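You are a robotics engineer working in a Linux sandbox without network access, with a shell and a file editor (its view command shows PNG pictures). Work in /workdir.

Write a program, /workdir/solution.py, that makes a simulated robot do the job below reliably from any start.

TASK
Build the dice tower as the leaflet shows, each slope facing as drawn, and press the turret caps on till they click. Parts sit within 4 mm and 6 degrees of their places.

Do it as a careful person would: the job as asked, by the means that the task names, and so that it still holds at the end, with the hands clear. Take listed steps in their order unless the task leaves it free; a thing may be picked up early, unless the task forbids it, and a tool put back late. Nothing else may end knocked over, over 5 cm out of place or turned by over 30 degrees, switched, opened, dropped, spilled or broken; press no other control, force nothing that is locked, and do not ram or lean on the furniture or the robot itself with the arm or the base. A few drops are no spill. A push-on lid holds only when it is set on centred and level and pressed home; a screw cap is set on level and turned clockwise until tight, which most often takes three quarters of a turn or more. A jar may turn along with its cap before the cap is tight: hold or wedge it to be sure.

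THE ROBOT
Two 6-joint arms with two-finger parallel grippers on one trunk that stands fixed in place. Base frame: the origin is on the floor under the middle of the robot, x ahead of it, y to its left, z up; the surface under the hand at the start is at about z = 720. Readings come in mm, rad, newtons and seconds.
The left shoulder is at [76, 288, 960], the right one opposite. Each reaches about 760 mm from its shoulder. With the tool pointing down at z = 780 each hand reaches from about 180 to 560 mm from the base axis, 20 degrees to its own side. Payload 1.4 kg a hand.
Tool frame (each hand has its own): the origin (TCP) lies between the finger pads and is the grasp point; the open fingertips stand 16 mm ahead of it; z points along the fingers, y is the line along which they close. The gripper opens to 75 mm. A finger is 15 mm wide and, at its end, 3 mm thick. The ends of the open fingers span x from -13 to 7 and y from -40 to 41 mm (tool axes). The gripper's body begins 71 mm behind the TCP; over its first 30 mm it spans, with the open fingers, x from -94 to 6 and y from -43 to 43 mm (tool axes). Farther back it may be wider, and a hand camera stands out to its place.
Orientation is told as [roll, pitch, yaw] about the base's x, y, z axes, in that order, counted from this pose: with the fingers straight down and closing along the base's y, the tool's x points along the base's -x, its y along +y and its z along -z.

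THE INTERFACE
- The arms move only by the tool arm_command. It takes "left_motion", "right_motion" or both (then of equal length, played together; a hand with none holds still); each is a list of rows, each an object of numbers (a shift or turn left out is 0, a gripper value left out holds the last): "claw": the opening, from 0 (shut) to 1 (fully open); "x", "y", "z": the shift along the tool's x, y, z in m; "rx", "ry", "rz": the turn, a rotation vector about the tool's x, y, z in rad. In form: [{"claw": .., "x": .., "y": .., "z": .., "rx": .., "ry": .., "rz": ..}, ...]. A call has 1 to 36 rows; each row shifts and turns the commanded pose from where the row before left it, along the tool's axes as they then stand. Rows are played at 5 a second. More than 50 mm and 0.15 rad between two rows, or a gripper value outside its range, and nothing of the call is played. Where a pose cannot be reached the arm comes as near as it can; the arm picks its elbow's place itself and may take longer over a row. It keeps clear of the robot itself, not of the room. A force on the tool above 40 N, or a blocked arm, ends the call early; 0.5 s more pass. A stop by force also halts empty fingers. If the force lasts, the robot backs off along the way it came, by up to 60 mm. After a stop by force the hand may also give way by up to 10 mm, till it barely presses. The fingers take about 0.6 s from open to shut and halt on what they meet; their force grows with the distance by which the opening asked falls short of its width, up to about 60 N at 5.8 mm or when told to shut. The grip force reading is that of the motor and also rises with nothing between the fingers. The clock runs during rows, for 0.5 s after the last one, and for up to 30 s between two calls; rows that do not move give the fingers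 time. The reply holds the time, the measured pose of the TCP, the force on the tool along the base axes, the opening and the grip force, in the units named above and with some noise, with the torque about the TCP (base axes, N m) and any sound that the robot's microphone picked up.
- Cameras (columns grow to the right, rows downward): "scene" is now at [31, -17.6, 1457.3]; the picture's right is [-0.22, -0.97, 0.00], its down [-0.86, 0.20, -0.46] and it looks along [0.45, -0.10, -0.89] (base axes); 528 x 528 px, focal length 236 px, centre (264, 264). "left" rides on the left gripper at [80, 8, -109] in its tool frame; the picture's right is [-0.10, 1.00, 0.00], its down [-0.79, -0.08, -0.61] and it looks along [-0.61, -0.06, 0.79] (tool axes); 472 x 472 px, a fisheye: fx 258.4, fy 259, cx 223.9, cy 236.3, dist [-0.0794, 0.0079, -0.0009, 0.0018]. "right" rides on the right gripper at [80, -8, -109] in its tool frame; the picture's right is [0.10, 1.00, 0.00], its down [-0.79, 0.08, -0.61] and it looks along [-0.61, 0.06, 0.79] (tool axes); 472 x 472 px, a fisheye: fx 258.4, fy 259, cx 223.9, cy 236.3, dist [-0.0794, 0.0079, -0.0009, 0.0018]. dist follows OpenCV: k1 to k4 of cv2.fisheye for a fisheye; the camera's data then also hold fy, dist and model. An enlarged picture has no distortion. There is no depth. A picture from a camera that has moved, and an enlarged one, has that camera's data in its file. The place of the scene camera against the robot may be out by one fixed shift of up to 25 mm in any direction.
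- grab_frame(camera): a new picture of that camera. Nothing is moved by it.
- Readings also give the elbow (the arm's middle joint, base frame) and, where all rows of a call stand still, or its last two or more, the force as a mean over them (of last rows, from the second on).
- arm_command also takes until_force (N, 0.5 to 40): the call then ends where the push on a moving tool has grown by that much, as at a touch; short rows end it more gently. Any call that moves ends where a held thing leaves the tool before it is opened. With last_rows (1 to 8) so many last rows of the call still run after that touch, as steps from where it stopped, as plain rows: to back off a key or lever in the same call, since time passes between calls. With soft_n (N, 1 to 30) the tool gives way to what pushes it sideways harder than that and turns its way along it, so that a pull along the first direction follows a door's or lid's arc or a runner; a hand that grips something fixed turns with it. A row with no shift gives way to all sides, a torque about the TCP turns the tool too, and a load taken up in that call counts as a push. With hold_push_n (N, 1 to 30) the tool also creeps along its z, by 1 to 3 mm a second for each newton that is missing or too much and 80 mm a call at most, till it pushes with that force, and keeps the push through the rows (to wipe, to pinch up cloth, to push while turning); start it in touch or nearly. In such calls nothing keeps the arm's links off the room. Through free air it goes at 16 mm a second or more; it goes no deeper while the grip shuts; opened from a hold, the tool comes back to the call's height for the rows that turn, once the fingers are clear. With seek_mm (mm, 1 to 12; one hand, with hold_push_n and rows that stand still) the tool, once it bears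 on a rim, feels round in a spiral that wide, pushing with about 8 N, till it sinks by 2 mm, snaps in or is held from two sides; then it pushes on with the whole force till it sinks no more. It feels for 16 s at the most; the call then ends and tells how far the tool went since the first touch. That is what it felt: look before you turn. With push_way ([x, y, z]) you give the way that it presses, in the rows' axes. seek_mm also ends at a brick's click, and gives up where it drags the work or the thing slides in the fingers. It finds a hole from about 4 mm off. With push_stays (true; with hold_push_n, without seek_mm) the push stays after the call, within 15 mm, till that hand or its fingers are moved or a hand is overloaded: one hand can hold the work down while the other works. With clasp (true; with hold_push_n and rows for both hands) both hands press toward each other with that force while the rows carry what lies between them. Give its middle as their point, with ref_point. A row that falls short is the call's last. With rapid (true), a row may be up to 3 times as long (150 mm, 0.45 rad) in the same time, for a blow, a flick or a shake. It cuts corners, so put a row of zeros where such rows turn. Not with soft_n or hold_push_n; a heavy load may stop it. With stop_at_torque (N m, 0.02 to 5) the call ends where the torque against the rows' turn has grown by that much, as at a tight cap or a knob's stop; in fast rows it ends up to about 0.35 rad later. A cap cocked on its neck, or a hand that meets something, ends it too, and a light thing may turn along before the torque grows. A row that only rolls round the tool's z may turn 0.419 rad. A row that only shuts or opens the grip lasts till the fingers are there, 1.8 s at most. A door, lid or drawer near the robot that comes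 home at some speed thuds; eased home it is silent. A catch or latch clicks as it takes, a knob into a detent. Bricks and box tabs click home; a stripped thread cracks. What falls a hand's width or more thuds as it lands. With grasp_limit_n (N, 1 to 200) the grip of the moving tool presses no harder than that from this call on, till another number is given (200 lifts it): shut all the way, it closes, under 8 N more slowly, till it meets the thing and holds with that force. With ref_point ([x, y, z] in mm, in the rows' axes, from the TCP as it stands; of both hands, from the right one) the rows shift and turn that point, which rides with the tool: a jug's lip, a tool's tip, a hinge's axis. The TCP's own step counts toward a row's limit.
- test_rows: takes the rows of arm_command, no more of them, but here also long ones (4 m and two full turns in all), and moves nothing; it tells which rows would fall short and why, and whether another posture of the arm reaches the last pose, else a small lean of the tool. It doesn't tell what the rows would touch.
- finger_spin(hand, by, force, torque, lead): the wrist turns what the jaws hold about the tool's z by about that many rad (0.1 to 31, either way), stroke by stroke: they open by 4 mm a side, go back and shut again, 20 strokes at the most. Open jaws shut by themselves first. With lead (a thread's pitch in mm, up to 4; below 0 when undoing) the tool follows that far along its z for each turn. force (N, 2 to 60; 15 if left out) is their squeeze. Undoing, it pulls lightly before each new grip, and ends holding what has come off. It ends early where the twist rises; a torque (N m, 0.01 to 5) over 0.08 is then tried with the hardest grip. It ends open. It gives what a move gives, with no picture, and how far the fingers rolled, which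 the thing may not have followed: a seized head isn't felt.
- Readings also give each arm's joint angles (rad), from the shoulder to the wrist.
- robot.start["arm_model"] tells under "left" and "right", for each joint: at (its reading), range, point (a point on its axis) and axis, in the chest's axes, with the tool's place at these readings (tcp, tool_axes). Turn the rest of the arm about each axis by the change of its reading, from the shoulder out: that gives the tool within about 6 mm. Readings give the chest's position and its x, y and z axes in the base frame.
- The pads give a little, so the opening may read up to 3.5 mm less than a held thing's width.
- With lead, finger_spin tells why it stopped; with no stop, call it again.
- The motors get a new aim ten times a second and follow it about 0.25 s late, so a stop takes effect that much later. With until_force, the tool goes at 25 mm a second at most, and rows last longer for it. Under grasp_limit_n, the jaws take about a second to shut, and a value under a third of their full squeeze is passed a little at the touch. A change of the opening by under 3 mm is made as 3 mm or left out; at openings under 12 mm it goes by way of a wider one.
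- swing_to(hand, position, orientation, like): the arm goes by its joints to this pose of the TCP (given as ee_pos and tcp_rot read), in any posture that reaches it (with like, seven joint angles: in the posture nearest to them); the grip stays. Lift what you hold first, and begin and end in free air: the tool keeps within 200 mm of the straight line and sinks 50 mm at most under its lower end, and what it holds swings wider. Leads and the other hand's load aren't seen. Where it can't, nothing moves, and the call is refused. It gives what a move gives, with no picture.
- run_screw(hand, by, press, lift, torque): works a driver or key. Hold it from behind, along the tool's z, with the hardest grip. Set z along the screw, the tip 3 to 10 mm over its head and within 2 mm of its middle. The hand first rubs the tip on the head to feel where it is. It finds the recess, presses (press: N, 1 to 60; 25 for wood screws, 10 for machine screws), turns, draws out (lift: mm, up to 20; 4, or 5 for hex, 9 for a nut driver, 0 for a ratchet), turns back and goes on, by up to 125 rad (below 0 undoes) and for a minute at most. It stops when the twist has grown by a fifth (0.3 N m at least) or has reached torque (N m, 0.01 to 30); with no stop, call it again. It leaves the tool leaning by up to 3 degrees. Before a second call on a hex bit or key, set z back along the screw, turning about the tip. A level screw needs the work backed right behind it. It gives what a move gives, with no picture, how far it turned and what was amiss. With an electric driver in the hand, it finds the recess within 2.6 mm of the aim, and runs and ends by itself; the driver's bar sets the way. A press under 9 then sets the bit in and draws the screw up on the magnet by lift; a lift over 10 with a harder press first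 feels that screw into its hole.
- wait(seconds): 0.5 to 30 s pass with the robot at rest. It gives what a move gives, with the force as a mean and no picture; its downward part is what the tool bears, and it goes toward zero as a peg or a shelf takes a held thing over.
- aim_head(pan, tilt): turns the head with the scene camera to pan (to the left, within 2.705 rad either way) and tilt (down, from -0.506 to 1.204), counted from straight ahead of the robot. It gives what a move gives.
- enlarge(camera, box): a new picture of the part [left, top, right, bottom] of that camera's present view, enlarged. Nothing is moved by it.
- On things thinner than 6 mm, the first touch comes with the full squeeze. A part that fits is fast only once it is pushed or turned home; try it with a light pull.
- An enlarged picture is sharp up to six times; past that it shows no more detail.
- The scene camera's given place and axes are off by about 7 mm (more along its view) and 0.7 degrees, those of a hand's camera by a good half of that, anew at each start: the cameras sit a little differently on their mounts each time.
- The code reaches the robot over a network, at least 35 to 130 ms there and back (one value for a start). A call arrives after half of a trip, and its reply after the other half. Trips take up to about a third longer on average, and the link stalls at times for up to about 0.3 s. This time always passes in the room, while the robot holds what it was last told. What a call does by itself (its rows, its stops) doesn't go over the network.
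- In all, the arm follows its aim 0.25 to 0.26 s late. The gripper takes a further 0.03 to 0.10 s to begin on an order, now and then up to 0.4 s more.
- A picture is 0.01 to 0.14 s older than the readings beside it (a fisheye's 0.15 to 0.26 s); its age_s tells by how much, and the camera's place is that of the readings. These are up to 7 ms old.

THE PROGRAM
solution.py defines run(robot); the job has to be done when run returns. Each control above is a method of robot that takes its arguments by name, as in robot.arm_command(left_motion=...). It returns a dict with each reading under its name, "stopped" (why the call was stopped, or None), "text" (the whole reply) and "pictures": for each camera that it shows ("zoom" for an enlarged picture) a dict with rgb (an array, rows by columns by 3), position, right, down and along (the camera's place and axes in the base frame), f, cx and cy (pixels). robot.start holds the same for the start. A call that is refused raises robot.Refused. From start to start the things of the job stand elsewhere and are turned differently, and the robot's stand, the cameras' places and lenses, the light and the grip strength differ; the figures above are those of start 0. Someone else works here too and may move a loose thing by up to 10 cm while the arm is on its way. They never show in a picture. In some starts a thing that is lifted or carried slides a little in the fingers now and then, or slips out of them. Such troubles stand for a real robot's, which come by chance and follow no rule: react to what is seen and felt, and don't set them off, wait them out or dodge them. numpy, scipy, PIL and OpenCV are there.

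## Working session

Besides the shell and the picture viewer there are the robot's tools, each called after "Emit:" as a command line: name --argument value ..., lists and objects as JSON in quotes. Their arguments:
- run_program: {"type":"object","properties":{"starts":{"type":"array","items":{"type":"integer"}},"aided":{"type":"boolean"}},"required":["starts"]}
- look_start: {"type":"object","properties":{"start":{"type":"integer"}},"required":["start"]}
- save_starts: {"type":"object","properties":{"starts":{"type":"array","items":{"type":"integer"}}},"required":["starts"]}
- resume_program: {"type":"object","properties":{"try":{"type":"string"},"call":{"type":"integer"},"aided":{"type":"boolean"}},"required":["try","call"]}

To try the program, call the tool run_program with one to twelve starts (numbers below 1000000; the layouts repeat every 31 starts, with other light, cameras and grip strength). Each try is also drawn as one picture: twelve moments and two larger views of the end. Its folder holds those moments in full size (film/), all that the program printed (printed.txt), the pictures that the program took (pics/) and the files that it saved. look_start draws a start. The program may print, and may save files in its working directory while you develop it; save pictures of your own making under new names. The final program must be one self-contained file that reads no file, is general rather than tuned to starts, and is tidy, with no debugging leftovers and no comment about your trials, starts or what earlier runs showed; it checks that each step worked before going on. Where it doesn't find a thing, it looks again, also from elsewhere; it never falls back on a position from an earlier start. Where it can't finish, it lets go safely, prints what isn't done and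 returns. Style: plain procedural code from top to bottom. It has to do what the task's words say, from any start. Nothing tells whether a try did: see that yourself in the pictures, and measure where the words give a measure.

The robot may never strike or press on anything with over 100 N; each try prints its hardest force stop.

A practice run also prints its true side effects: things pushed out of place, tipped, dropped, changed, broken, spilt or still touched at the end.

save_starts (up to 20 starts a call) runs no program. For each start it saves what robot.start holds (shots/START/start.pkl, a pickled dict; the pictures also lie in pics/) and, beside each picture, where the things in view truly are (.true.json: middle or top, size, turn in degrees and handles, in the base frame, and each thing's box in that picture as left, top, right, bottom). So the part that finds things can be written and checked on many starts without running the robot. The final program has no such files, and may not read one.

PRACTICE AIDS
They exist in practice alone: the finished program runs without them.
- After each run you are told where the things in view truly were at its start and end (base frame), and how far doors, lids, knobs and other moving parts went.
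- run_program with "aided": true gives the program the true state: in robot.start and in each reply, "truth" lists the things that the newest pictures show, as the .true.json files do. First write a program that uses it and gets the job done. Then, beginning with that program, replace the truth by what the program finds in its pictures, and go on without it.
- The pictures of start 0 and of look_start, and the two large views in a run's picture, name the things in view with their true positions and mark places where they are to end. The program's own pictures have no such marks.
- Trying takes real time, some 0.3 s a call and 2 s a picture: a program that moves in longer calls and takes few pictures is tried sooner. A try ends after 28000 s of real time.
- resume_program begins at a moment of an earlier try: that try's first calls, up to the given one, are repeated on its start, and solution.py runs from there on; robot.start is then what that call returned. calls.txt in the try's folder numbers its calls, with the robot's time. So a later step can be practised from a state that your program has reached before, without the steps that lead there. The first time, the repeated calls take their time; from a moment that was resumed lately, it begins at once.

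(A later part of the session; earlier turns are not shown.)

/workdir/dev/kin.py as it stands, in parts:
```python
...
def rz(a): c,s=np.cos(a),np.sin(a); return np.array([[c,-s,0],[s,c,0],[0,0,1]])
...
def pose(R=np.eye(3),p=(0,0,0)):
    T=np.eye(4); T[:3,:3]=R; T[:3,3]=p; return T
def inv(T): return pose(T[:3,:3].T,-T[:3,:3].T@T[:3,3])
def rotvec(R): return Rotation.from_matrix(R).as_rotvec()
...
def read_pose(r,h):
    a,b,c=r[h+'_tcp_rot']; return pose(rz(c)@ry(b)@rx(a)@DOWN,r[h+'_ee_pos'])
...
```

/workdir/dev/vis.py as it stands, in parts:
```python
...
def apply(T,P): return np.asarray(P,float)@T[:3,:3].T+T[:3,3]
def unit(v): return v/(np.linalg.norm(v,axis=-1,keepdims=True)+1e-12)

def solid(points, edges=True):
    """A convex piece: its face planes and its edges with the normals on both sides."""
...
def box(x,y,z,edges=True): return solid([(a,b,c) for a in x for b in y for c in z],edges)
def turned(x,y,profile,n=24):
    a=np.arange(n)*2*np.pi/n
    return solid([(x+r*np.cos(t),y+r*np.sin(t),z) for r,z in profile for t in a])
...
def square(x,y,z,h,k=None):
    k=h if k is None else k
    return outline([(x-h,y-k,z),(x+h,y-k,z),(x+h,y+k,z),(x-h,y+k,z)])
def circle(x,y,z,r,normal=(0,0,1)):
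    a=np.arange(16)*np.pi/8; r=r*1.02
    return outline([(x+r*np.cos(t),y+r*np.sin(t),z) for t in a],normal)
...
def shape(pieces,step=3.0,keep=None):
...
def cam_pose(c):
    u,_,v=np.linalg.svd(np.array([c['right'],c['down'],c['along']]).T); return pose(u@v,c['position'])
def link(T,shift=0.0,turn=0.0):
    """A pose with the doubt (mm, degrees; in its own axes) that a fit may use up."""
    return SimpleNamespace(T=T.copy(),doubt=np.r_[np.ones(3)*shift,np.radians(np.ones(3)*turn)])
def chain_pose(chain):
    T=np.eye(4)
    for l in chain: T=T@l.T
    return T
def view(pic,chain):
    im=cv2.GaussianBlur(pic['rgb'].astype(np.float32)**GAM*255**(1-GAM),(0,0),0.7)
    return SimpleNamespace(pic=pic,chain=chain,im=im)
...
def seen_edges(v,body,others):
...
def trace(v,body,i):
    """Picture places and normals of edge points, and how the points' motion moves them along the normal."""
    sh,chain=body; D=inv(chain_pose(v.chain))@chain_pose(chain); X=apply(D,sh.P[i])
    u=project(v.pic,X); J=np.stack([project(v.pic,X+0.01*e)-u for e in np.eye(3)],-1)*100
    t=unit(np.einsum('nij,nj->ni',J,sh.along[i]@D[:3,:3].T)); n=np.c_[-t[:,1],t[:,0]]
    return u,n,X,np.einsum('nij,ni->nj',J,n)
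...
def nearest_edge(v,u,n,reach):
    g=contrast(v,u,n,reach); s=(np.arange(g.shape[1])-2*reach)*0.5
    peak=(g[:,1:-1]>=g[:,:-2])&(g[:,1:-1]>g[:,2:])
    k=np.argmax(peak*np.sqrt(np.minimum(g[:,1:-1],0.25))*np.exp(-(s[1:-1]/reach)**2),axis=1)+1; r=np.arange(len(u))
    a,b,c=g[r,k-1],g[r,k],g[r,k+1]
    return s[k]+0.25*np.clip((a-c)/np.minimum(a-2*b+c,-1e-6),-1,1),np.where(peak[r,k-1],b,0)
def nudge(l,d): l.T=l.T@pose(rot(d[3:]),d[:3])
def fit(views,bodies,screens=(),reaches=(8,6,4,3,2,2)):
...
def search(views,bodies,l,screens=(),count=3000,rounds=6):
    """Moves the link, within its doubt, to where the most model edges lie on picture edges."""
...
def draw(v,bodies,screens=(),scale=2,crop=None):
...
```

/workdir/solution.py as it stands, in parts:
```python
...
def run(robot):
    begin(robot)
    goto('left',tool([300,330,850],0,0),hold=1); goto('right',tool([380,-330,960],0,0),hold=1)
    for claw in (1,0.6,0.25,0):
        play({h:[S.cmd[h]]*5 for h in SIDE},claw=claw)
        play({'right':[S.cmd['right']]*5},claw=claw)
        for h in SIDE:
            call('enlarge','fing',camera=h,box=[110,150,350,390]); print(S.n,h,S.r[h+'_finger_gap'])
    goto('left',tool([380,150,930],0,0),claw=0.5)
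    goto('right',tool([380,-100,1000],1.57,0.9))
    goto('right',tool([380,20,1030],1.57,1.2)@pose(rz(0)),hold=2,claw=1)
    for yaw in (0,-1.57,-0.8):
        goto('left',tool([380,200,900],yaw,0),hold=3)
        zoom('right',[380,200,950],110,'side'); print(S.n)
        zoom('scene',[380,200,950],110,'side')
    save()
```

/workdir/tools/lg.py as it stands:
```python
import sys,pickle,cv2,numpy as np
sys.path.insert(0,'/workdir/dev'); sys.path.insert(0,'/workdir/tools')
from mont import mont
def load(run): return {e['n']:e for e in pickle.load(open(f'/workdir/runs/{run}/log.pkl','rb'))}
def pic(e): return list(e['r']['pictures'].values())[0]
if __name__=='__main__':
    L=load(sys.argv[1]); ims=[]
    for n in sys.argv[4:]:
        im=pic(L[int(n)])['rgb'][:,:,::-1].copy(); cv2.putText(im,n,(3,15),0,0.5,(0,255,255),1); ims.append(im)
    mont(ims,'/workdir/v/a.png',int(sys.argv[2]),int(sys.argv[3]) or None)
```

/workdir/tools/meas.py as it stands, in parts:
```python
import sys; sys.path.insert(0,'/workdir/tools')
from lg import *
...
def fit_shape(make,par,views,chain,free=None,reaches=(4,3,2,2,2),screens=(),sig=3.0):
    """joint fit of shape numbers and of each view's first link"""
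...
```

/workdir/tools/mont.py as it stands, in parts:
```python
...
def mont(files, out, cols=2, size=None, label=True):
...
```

View /workdir/v/a.png

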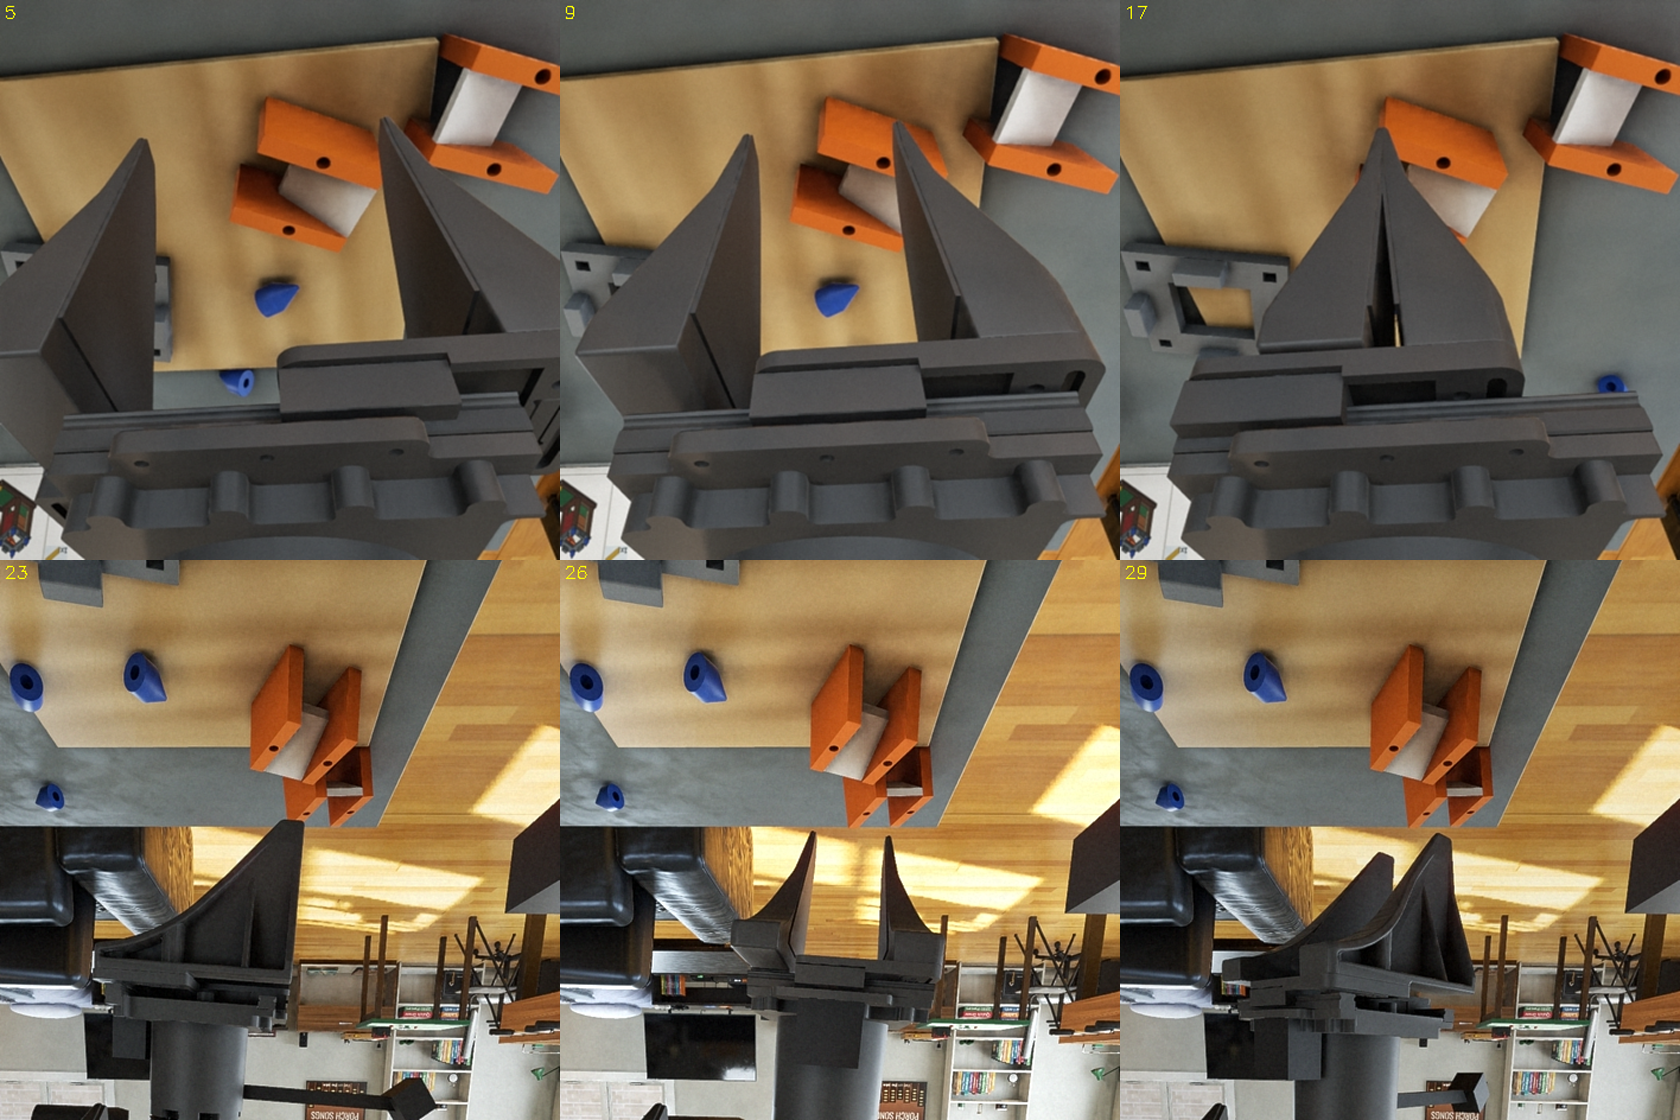

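```bash
cd /workdir; cat > /tmp/m4.py <<'EOF'
import sys,time; sys.path.insert(0,'/workdir/tools')
from meas import *
from kin import *
L=load('009_start11')
ZS=[16,4,-8,-22,-38]
def finger(p,gap):
    out=[]
    for s in (-1,1):
        ring=[[(x,s*(gap/2+y),z) for x in (p[4*k],p[4*k+1]) for y in (p[4*k+2],p[4*k+3])] for k,z in enumerate(ZS)]
        for k in range(len(ZS)-1):
            S=solid(ring[k]+ring[k+1],False)
            N={0:np.array([1.,0,0]),1:unit(np.array([-1.,0,0.8]))},{0:np.array([0,-s,0.]),1:unit(np.array([0,s,0.4]))}
            for j in range(4):
                if j==3: continue
                S.lines.append((np.array(ring[k][j],float),np.array(ring[k+1][j],float),N[0][j//2],N[1][j%2]))
            if k==0:
                for a,b,n in ((0,1,N[0][0]),(0,2,N[1][0])): S.lines.append((np.array(ring[0][a],float),np.array(ring[0][b],float),n,np.array([0,0,1.])))
            out.append(S)
    rows=[]
    for S in out:
        for a,b,na,nb in S.lines: rows+=[np.r_[a+(b-a)*(k+.5)/6,unit(b-a),na,nb] for k in range(6)]
    E=np.array(rows); return SimpleNamespace(P=E[:,:3],along=E[:,3:6],A=E[:,6:9],B=E[:,9:],round=np.zeros(len(E),bool),solids=out)
p=np.array([6,-6,0,2.5, 6,-14,0,5.5, 6,-24,0.5,10, 6,-38,1.3,17, 6,-58,2.2,26],float)
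V=[];mount={}
for n in (5,6,9,10,13,14,17,18,23,26,29):
    e=L[n]; h=e['kw']['camera']; c=pic(e); hh='left' if n>20 else h
    T=inv(read_pose(e['last'],hh))@cam_pose(c)
    if n>20: ch=[link(np.eye(4),8,2),link(T)]
    else: ch=mount.setdefault(h,[link(np.eye(4),3,0.3),link(T)])
    v=view(c,ch); v.gap=e['last'][hh+'_finger_gap']; V.append(v)
B=link(np.eye(4))
for k in (0,1,8,9,10):
    b=(finger(p,V[k].gap),[B]); print(search([V[k]],[b],V[k].chain[0]),fit([V[k]],[b]),V[k].chain[0].T[:3,3])
links=[mount['left'][0],mount['right'][0]]+[v.chain[0] for v in V[8:]]
for reach in (10,10,8,8,6,6,4,4,3,3,2,2):
    n=len(p); H=np.zeros((n+30,n+30)); g0=np.zeros(n+30); q=[]
    for v in V:
        sh=finger(p,v.gap); b=(sh,[B]); i=seen_edges(v,b,[b]); u,nn,X,g=trace(v,b,i); d,s=nearest_edge(v,u,nn,reach)
        C=chain_pose(v.chain); gw=g@C[:3,:3].T; J=np.zeros((len(i),n+30))
        for j in range(n): J[:,j]=(gw*(finger(p+0.01*np.eye(n)[j],v.gap).P-sh.P)[i]).sum(1)*100
        k=[l is v.chain[0] for l in links].index(True); F=links[k].T; gl=gw@F[:3,:3]; J[:,n+6*k:n+6*k+6]=-np.c_[gl,np.cross(apply(inv(F),sh.P[i]),gl)]
        w=np.clip((s-0.015)/0.08,0,1)/(1+(d/(0.4*reach))**2)**2; H+=J.T@(J*w[:,None]); g0+=J.T@(w*d); q.append(((abs(d)<.9)&(s>.03)).mean())
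    pr=np.r_[np.ones(n)/4,np.concatenate([1/l.doubt**2 for l in links])]; used=np.r_[np.zeros(n),np.concatenate([np.r_[l.T[:3,3],rotvec(l.T[:3,:3])] for l in links])]
    pr[4]=100; used[4]=p[4]-6; pr[2]=100; used[2]=p[2]
    x=np.linalg.solve(H+np.diag(pr),g0-pr*used); p+=x[:n]
    for k,l in enumerate(links): nudge(l,x[n+6*k:n+6*k+6])
print(p.reshape(-1,4).round(1),np.round(q,2)); 
for l in links: print(l.T[:3,3],np.degrees(rotvec(l.T[:3,:3])))
mont([cv2.resize(draw(V[k],[(finger(p,V[k].gap),[B])],crop=40),None,fx=0.8,fy=0.8,interpolation=cv2.INTER_AREA) for k in (0,3,8,9)],'v/a.png',2)
EOF
python3 /tmp/m4.py
```

```text
0.6340865650720837 (array([0.605]), array([167])) [-2.594 -1.474  1.253]
0.4736182069013139 (array([0.452]), array([166])) [-0.501 -3.112  4.239]
0.8874805069819873 (array([0.933]), array([30])) [ -5.696 -16.102  10.01 ]
0.7659947058000083 (array([0.898]), array([108])) [ 0.157  5.201 23.504]
0.6616178176501534 (array([0.677]), array([93])) [-7.99  -0.085 17.981]
[[  4.8  -5.9   0.1   3. ]
 [  6.  -13.5  -0.3   4.5]
 [  6.3 -25.1   0.4   6.5]
 [  6.2 -37.6   1.3  15.9]
 [  6.2 -53.3   2.3  25. ]] [0.83 0.48 0.81 0.42 0.78 0.43 0.39 0.32 0.83 0.87 0.66]
[-2.953 -1.469  0.477] [-0.155 -0.331  0.029]
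[-0.527 -2.487  2.739] [0.117 0.265 0.253]
[-4.779 -3.615 10.719] [0.071 1.461 0.196]
[ 0.038  5.216 22.228] [ 3.504 -1.172  3.932]
[-14.487  -4.427  15.889] [-3.166  1.438  1.57 ]
```

View /workdir/v/a.png

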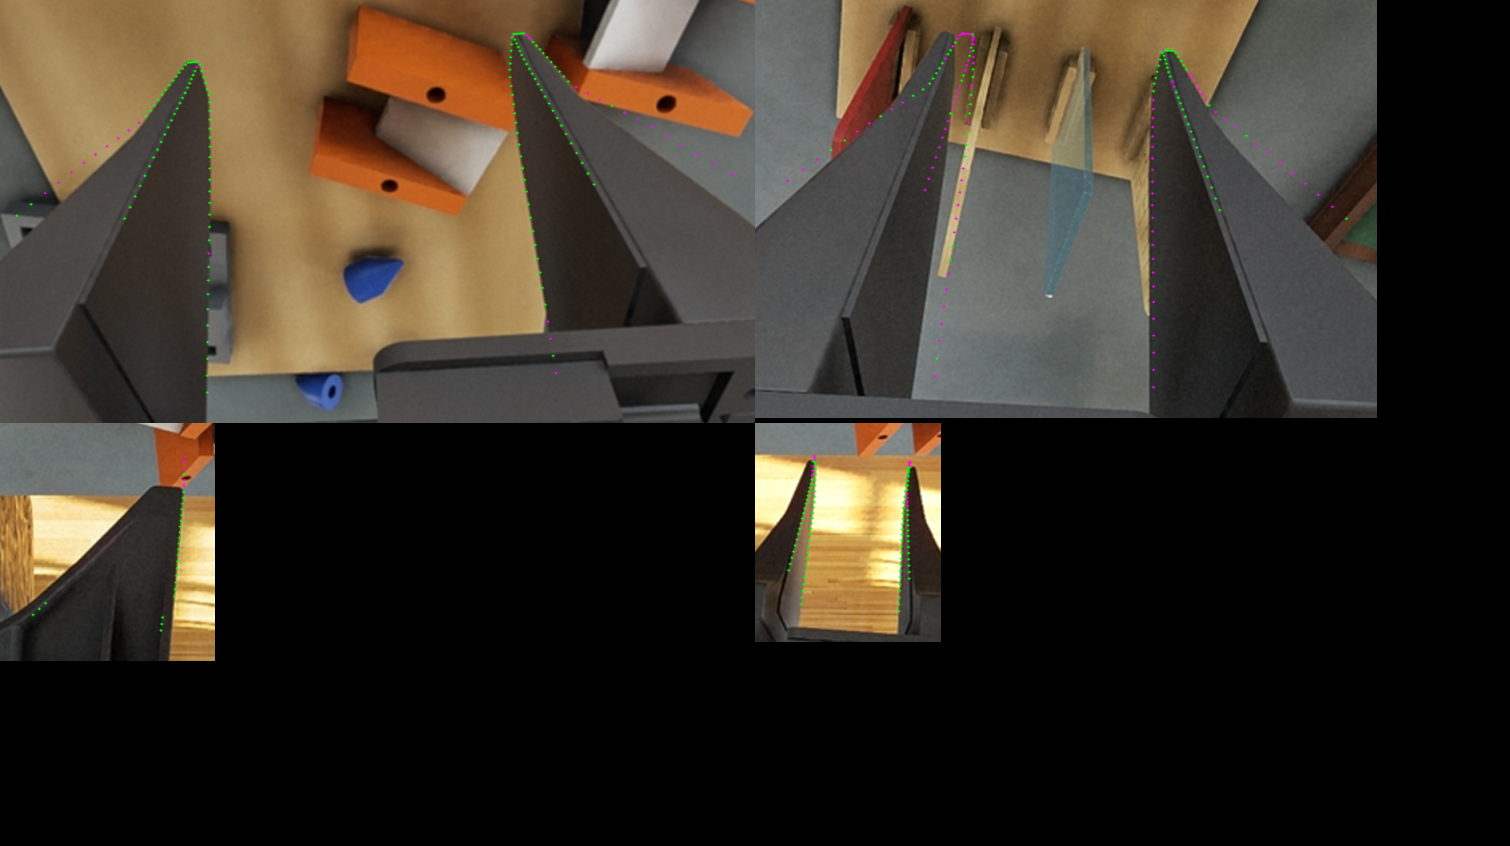

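```bash
cd /workdir; python3 - <<'EOF'
s=open('/tmp/m4.py').read()
s=s.replace("p=np.array([6,-6,0,2.5, 6,-14,0,5.5, 6,-24,0.5,10, 6,-38,1.3,17, 6,-58,2.2,26],float)","p=np.array([4.8,-5.9,0.1,2.8, 6,-13.5,-0.2,4.3, 6.3,-25,0.4,6.3, 6.2,-37.6,1.3,11.5, 6.2,-53,2.3,18.5],float)")
s=s.replace("if j==3: continue","pass").replace("1:unit(np.array([0,s,0.4]))","1:unit(np.array([0,s,0.25]))")
s=s.replace("B=link(np.eye(4))\n","""B=link(np.eye(4)); extra=[]
for st in range(20):
    d=pickle.load(open(f'shots/{st}/start.pkl','rb'))
    for h in SIDE:
        c=d['pictures'][h]; v=view(c,[link(np.eye(4),3,0.25),link(inv(read_pose(d,h))@cam_pose(c))]); v.gap=75; V.append(v); extra.append(v.chain[0])
""")
s=s.replace("for k in (0,1,8,9,10):\n    b=(finger(p,V[k].gap),[B]); print(search([V[k]],[b],V[k].chain[0]),fit([V[k]],[b]),V[k].chain[0].T[:3,3])","for k in [0,1]+list(range(8,51)):\n    b=(finger(p,V[k].gap),[B]); search([V[k]],[b],V[k].chain[0]); fit([V[k]],[b],reaches=(3,3,2,2)); del V[k].far")
s=s.replace("n+30","n+6*len(links)").replace("(10,10,8,8,6,6,4,4,3,3,2,2)","(5,5,4,4,3,3,2,2,2,2)").replace("pr[4]=100; used[4]=p[4]-6;","")
s=s.replace("for l in links: print(l.T[:3,3],np.degrees(rotvec(l.T[:3,:3])))","E=np.array([np.r_[l.T[:3,3],np.degrees(rotvec(l.T[:3,:3]))] for l in links]); print(E[:5].round(1)); print(E[5::2].mean(0),E[5::2].std(0),E[6::2].mean(0),E[6::2].std(0))")
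s=s.replace("(0,3,8,9)","(0,3,8,10)")
open('/tmp/m4.py','w').write(s)
EOF
python3 /tmp/m4.py
```

```text
  File "/tmp/m4.py", line 48
    pr[2]=100; used[2]=p[2]
IndentationError: unexpected indent
```

View /workdir/v/a.png

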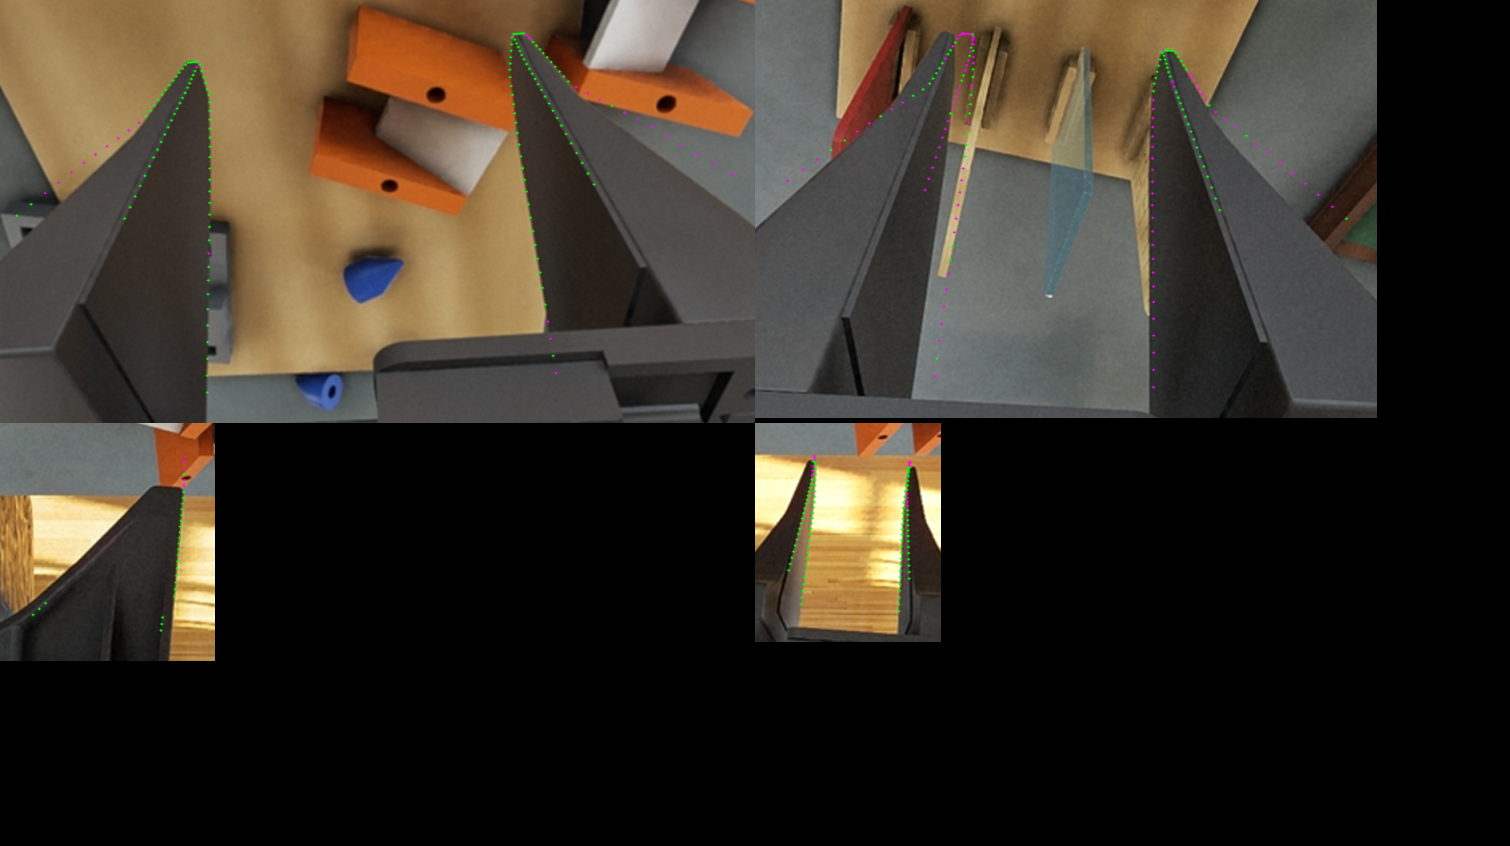

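```bash
cd /workdir; sed -i 's/^     pr\[2\]/    pr[2]/' /tmp/m4.py; python3 /tmp/m4.py
```

```text
[[  5.5  -5.3  -0.    2.8]
 [  5.7 -16.6  -0.1   5. ]
 [  5.5 -27.4   0.7   7. ]
 [  5.7 -39.8   1.5  12.1]
 [  5.4 -55.3   2.7  19.4]] [0.97 0.58 0.93 0.39 0.91 0.28 0.38 0.35 1.   0.96 0.91 0.9  0.93 0.92 0.93 0.93 0.95 0.93 0.96 0.89 0.88 0.9  0.95 0.92 0.95 0.93 0.95 0.96 0.94 0.95 0.93 0.89 0.91 0.96 0.98 0.91 0.96 0.92 0.96
 0.93 0.96 0.96 0.92 0.93 0.93 0.95 0.96 0.95 0.96 0.95 0.94]
[[-3.  -1.5  1.6 -0.1 -0.1  0. ]
 [-0.9 -2.8  4.5  0.3 -0.   0. ]
 [-5.5 -7.8 19.8 -1.   2.5 -0.3]
 [-4.3  5.2 22.9  3.4 -2.4  3.9]
 [-5.6  1.6 23.4  4.3  0.3  2.8]]
[-1.134 -0.582  1.236 -0.016 -0.002  0.026] [3.215 1.892 3.18  0.196 0.084 0.146] [ 1.457  0.106  0.186 -0.06   0.005  0.016] [3.53  2.742 5.421 0.157 0.093 0.147]
```

```bash
cd /workdir; cat >> /tmp/m4.py <<'EOF'
print(E[5:,:3].round(1).reshape(-1,6)[:20])
for k in (1,3,5):
    v=V[k]; l=link(np.eye(4),4,0.25); v.chain=[l,v.chain[1]]; b=(finger(p,v.gap),[B]); print(search([v],[b],l),fit([v],[b],reaches=(3,3,2,2)),l.T[:3,3])
mont([cv2.resize(draw(V[k],[(finger(p,V[k].gap),[B])],crop=40),None,fx=0.8,fy=0.8,interpolation=cv2.INTER_AREA) for k in (0,3,8,10)],'v/a.png',2)
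EOF
python3 /tmp/m4.py | tail -23
```

```text
[[ -3.2  -4.3   5.    0.2  -4.6  -2.5]
 [ -1.   -1.9   3.3  -2.3   1.1   7.3]
 [ -1.8  -1.6   0.2   3.8  -1.1   0.8]
 [ -7.1   0.2   5.8   0.4  -1.5   5.5]
 [ -2.5  -0.6  -0.7  -1.5  -0.6   3. ]
 [ -0.4   0.8   3.2   0.4   4.2  -2.1]
 [  0.9   1.4  -4.7   3.9   2.4  -2. ]
 [  0.7  -0.8   0.2   8.5  -1.1 -10.1]
 [  1.2   0.5   5.2   4.6  -0.2  -6.4]
 [  5.6  -2.2  -4.2  -0.7   0.9   1.7]
 [ -3.7   0.9   0.   -2.1  -3.    2.8]
 [ -3.   -1.4   1.3  -6.    0.8  13. ]
 [  0.2   0.2  -3.8   2.5  -2.9   0.4]
 [  2.6   0.    1.7  -3.    2.    3.7]
 [ -2.6  -1.3   1.1   3.1  -4.6   3. ]
 [ -2.7   3.5   2.8   4.3   1.4  -3.8]
 [  4.7  -2.4   4.5   5.5   0.   -2.6]
 [  0.6   1.6  -0.7   3.3  -0.4  -3.9]
 [ -5.9   0.2   5.9  -1.5   7.    4.6]
 [ -5.1  -4.5  -1.4   5.8   2.2  -8.9]]
0.5704247152225854 (array([0.601]), array([168])) [-1.013 -2.998  4.311]
0.6268863267914766 (array([0.613]), array([168])) [ 3.344 -3.683 -2.207]
0.7387873835161097 (array([0.935]), array([155])) [-6.09   0.523 13.527]
```

View /workdir/v/a.png

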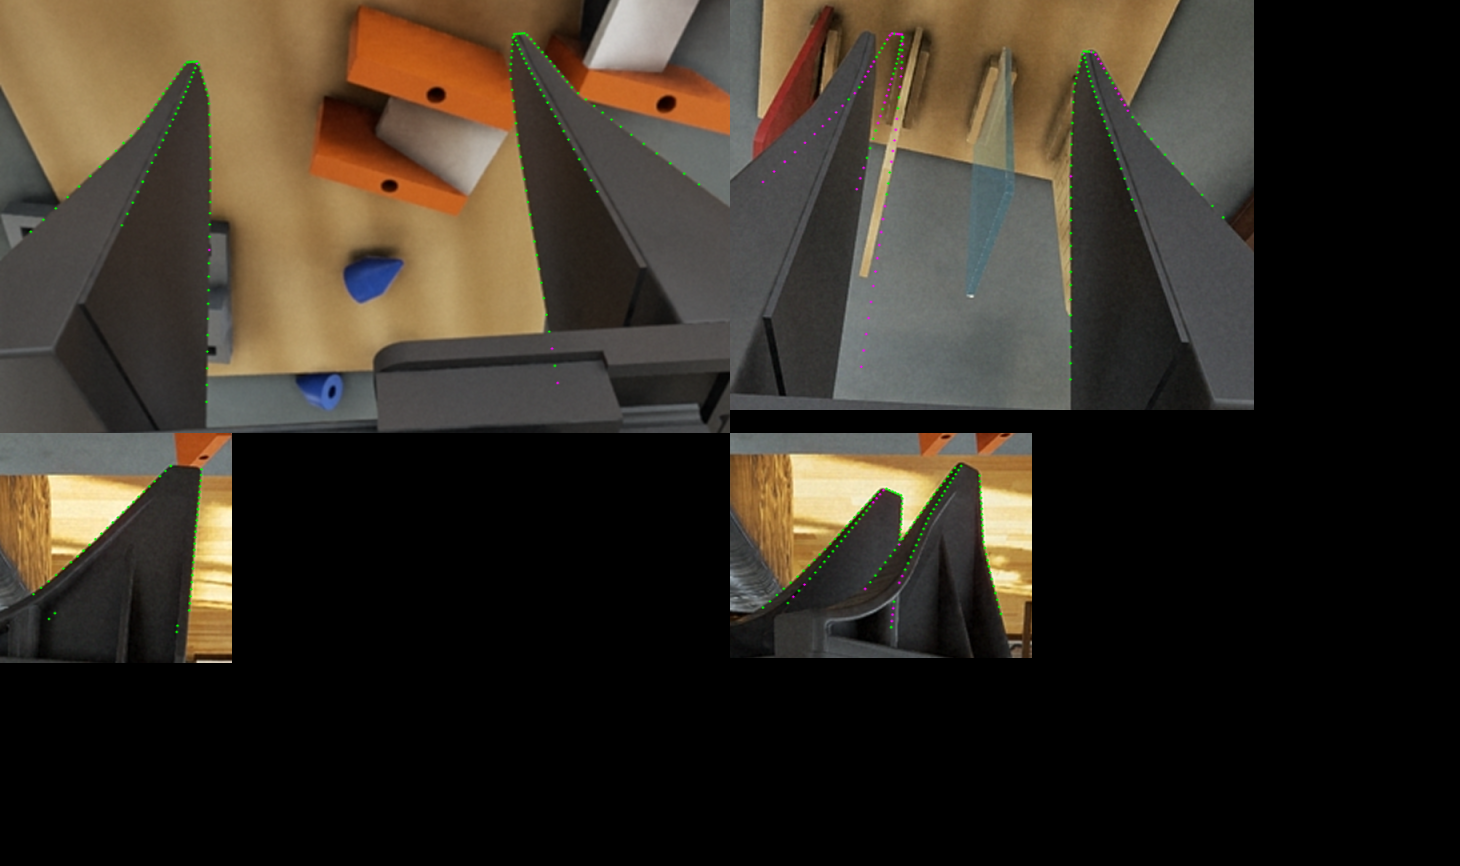

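```bash
cd /workdir
cat > /tmp/m5.py <<'EOF'
import sys,time,inspect; sys.path.insert(0,'/workdir/tools')
from meas import *
from kin import *
import json
def prism(xz,y): return solid([(x,b,z) for x,z in xz for b in y])
def chute(l=33,w=29,wi=18,h=44,hr=3.8,hv=23.5,x0=-33,z0=43,x1=6,z1=18,t=4):
    p=[box((-l,l),(a*wi,a*w),(0,h)) for a in(-1,1)]+[circle(0,a*hv,h,hr) for a in(-1,1)]
    p.append(prism([(x0,z0),(x1,z1),(x1,z1-t),(x0,z0-t)],(-wi,wi)))
    return shape(p,2)
def crown(w=58,t=14,o=28,s=45,hh=5.5,ml=16,mi=45,mo=58,top=26):
    p=[box((-w,w),(-w,w),(0,t)),square(0,0,t,o)]+[square(a*s,b*s,t,hh) for a in(-1,1) for b in(-1,1)]
    for a in(-1,1): p+=[box((-ml,ml),(a*mi,a*mo),(t,top)),box((a*mi,a*mo),(-ml,ml),(t,top))]
    return shape(p,2)
def cap(r=11,h=14,top=31,tip=1.3,hr=4):
    return shape([turned(0,0,[(r,0),(r,h),(tip,top)],32),circle(0,0,0,hr,(0,0,-1))],1.5)
def defaults(f): return {k:float(v.default) for k,v in inspect.signature(f).parameters.items()}
def from_dir(run,n):
    c=json.load(open(f'runs/{run}/pics/{n:03d}_zoom.json')); c['rgb']=cv2.imread(f'runs/{run}/pics/{n:03d}_zoom.png')[:,:,::-1]; return c
L7,L9=load('007_start11'),load('009_start11')
def go(make,par,items,free,tag):
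    B=link(np.eye(4)); V=[]; sh=make(**par)
    for c,W in items:
        C=cam_pose(c); M=pose(C[:3,:3],W[:3,3]); a=link(inv(W)@M,9,2); v=view(c,[a,link(inv(M)@C)])
        search([v],[(sh,[B])],a,count=9000); fit([v],[(sh,[B])],reaches=(5,4,3,3,2,2)); v.chain=[link(chain_pose(v.chain),1,1)]; V.append(v)
    par=fit_shape(make,par,V,[B],free,reaches=(12,10,8,8,6,6,4,4,3,2,2)); sh=make(**par)
    ims=[draw(v,[(sh,[B])],crop=20,scale=2) for v in V]
    return [cv2.resize(i,None,fx=390/max(i.shape),fy=390/max(i.shape),interpolation=cv2.INTER_AREA) for i in ims]
P=lambda x,y,z,a: pose(rz(np.radians(a)),[x,y,z])
if __name__=='__main__':
    W=P(368,343,728,-115); ims=go(chute,defaults(chute),[(pic(L7[4]),W),(pic(L9[23]),W),(from_dir('004_start11',19),W),(from_dir('003_start0',8),P(289,-110,720,1))],['w','wi','hr','hv','x0','z0','x1','z1','t','h'],'')
    W=P(348,59,720,57); ims+=go(chute,{**defaults(chute),'x1':33,'z1':4.5},[(pic(L7[15]),W),(pic(L7[22]),W),(from_dir('004_start11',21),W),(from_dir('003_start0',9),P(275,116,728,-111))],['w','wi','hr','hv','x0','z0','x1','z1','t','h'],'')
    W=P(491,176,728,79); ims+=go(crown,defaults(crown),[(pic(L7[12]),W),(pic(L7[11]),W),(from_dir('004_start11',15),W),(pic(L7[17]),W)],['t','o','s','hh','ml','mi','mo','top'],'')
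    mont(ims,'v/a.png',4)
EOF
python3 /tmp/m5.py
```

```text
w=29.10(0.06) wi=18.12(0.04) hr=3.53(0.04) hv=23.61(0.07) x0=-33.15(0.10) z0=43.19(0.29) x1=8.04(0.10) z1=20.24(0.23) t=5.87(0.21) h=44.29(0.25)
[[0.22, 0.92], [0.2, 0.97], [0.21, 0.97], [0.19, 0.99]]
w=29.06(0.04) wi=18.13(0.03) hr=3.61(0.04) hv=23.58(0.06) x0=-33.29(0.08) z0=36.17(0.59) x1=33.24(0.11) z1=1.44(0.54) t=0.17(0.47) h=44.52(0.43)
[[0.21, 0.87], [0.21, 0.93], [0.2, 0.92], [0.23, 0.92]]
t=9.57(0.21) o=30.02(0.04) s=45.03(0.04) hh=4.82(0.04) ml=15.82(0.04) mi=46.22(0.05) mo=58.00(0.05) top=25.19(0.23)
[[0.25, 0.95], [0.23, 0.92], [0.22, 0.94], [0.25, 0.78]]
```

View /workdir/v/a.png

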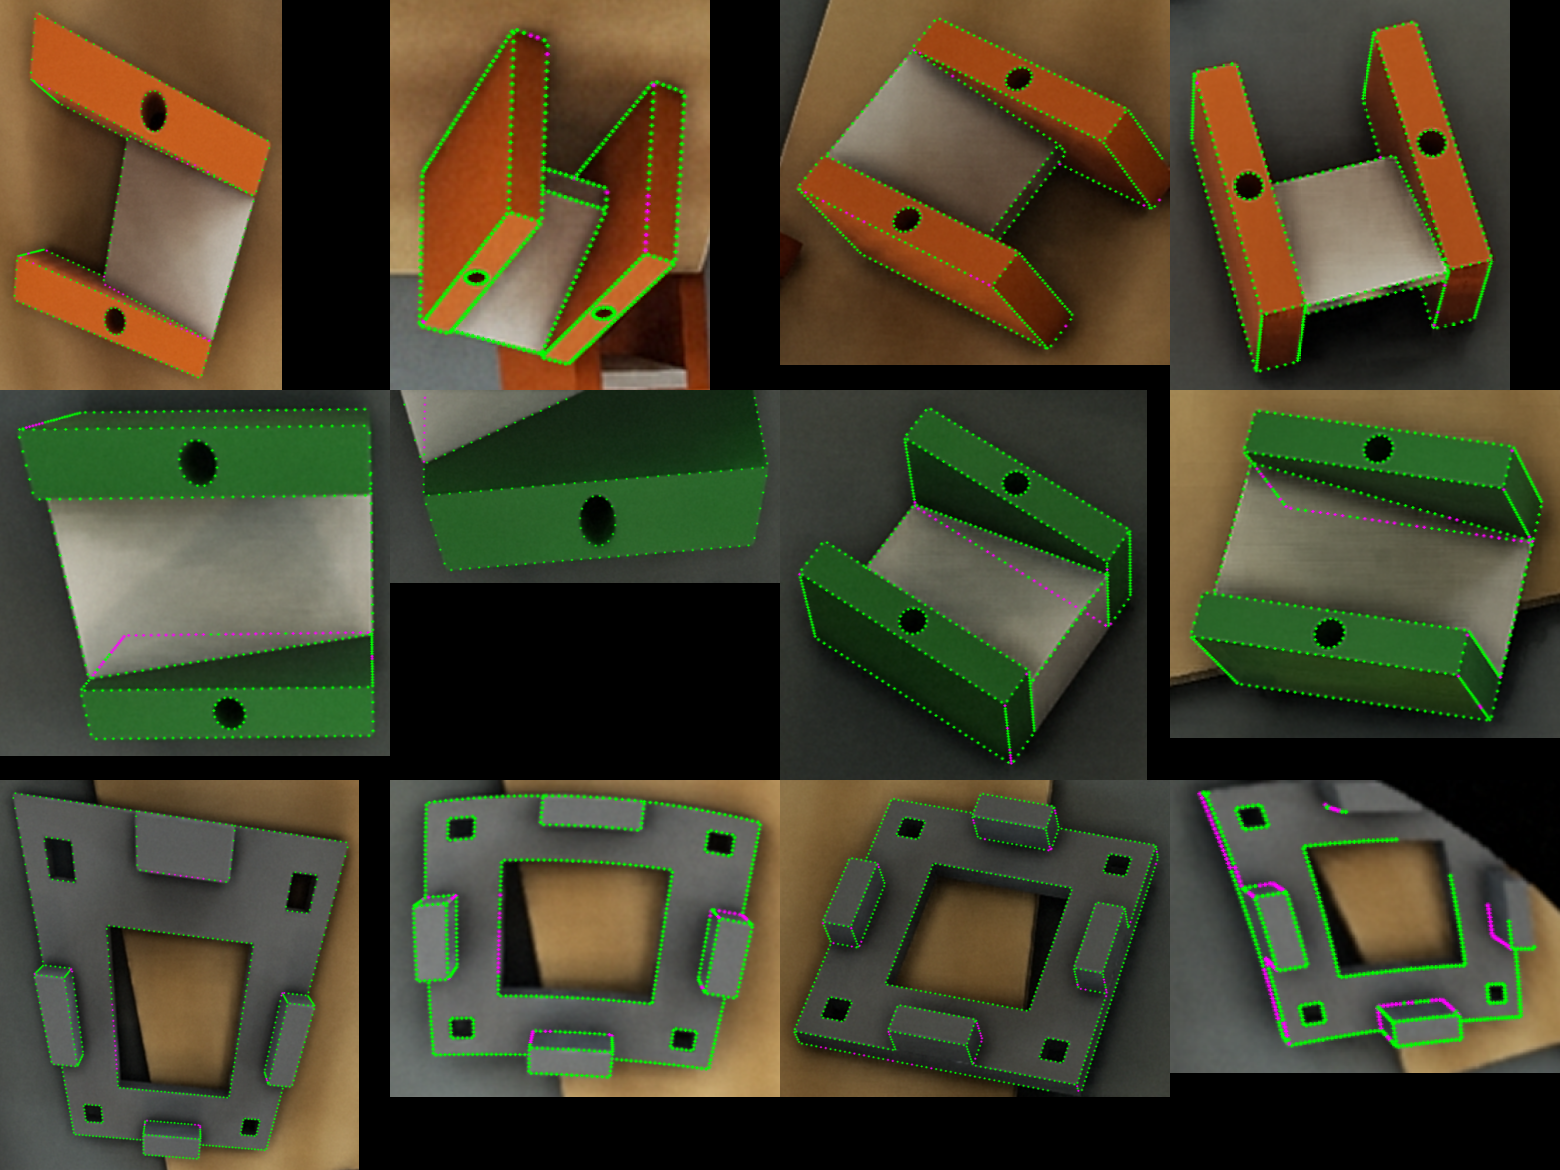

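```bash
cd /workdir; cat > /tmp/m6.py <<'EOF'
import sys; sys.path.insert(0,'/tmp')
from m5 import *
def post(w=9,g=2.7,core=4.5,sh=148,ch=3,cw=1.5,pr=4,pt=2.5,pl=4,top=171,foot=14):
    p=[box((-core,core),(-core,core),(foot,sh)),turned(0,0,[(pr,sh),(pr,top-pl),(pt,top)]),box((-w,w),(-w,w),(0,foot))]
    for a in(-1,1):
        for b in(-1,1):
            p.append(solid([(a*x,b*y,z) for z,i in((foot,g),(sh-ch,g),(sh,g+cw)) for x in(i,w) for y in(i,w)]))
    return shape(p,2)
def panel(w=40,t=2,h=133,c=4,cz=4,cb=4,cbz=6):
    return shape([prism([(a*x,z) for a in(-1,1) for x,z in((w-cb,0),(w,cbz),(w,h-cz),(w-c,h))],(-t,t))],2)
def fence(w=56.5,t=3,h=34,c=4,cz=4,cb=4,cbz=4): return panel(w,t,h,c,cz,cb,cbz)
if __name__=='__main__':
    W=P(352,-283,728,-11); ims=go(post,defaults(post),[(pic(L7[34]),W),(pic(L7[35]),W),(from_dir('004_start11',22),P(363,-229,728,-11)),(pic(L7[42]),P(363,-229,728,-11))],['g','core','sh','ch','cw','pr','pt','pl','foot'],'')
    W=P(540,-264,728,-11); G=P(508,-426,728,-11); ims+=go(panel,defaults(panel),[(pic(L7[43]),W),(pic(L7[46]),G),(from_dir('004_start11',18),G),(from_dir('004_start11',17),W)],['t','h','c','cz','cb','cbz'],'')
    W=P(419,-281,728,-101); ims+=go(fence,defaults(fence),[(pic(L7[38]),W),(pic(L7[42]),W)],['t','h','c','cz','cb','cbz'],'')
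    def lying(x,y,z,a): return pose(rz(np.radians(a))@ry(np.pi/2),[x,y,z])@pose(p=[0,0,-15.5])
    for a in (0,):
        ims+=go(cap,defaults(cap),[(from_dir('004_start11',15),lying(479,321,739,136+90)),(from_dir('003_start0',8),lying(375,-83,731,178+90))],['h','top','tip','hr'],'')
    mont(ims,'v/a.png',4)
EOF
python3 /tmp/m6.py
```

```text
g=2.55(0.02) core=4.50(3.00) sh=147.07(0.24) ch=3.14(0.46) cw=0.88(0.05) pr=4.02(0.03) pt=2.95(0.03) pl=4.19(0.32) foot=15.37(0.66)
[[0.33, 0.77], [0.31, 0.8], [0.21, 0.83], [0.27, 0.66]]
t=1.98(0.02) h=132.90(0.74) c=3.02(0.15) cz=6.11(0.44) cb=2.09(0.32) cbz=4.37(0.63)
[[0.2, 0.96], [0.15, 0.98], [0.13, 0.96], [0.2, 0.96]]
t=3.07(0.03) h=50.19(1.87) c=-0.48(0.54) cz=6.19(3.00) cb=11.46(2.10) cbz=15.82(2.18)
[[0.21, 0.93], [0.22, 0.76]]
h=13.11(0.29) top=30.09(0.27) tip=1.35(0.16) hr=1.81(2.46)
[[0.51, 0.46], [0.29, 0.85]]
```

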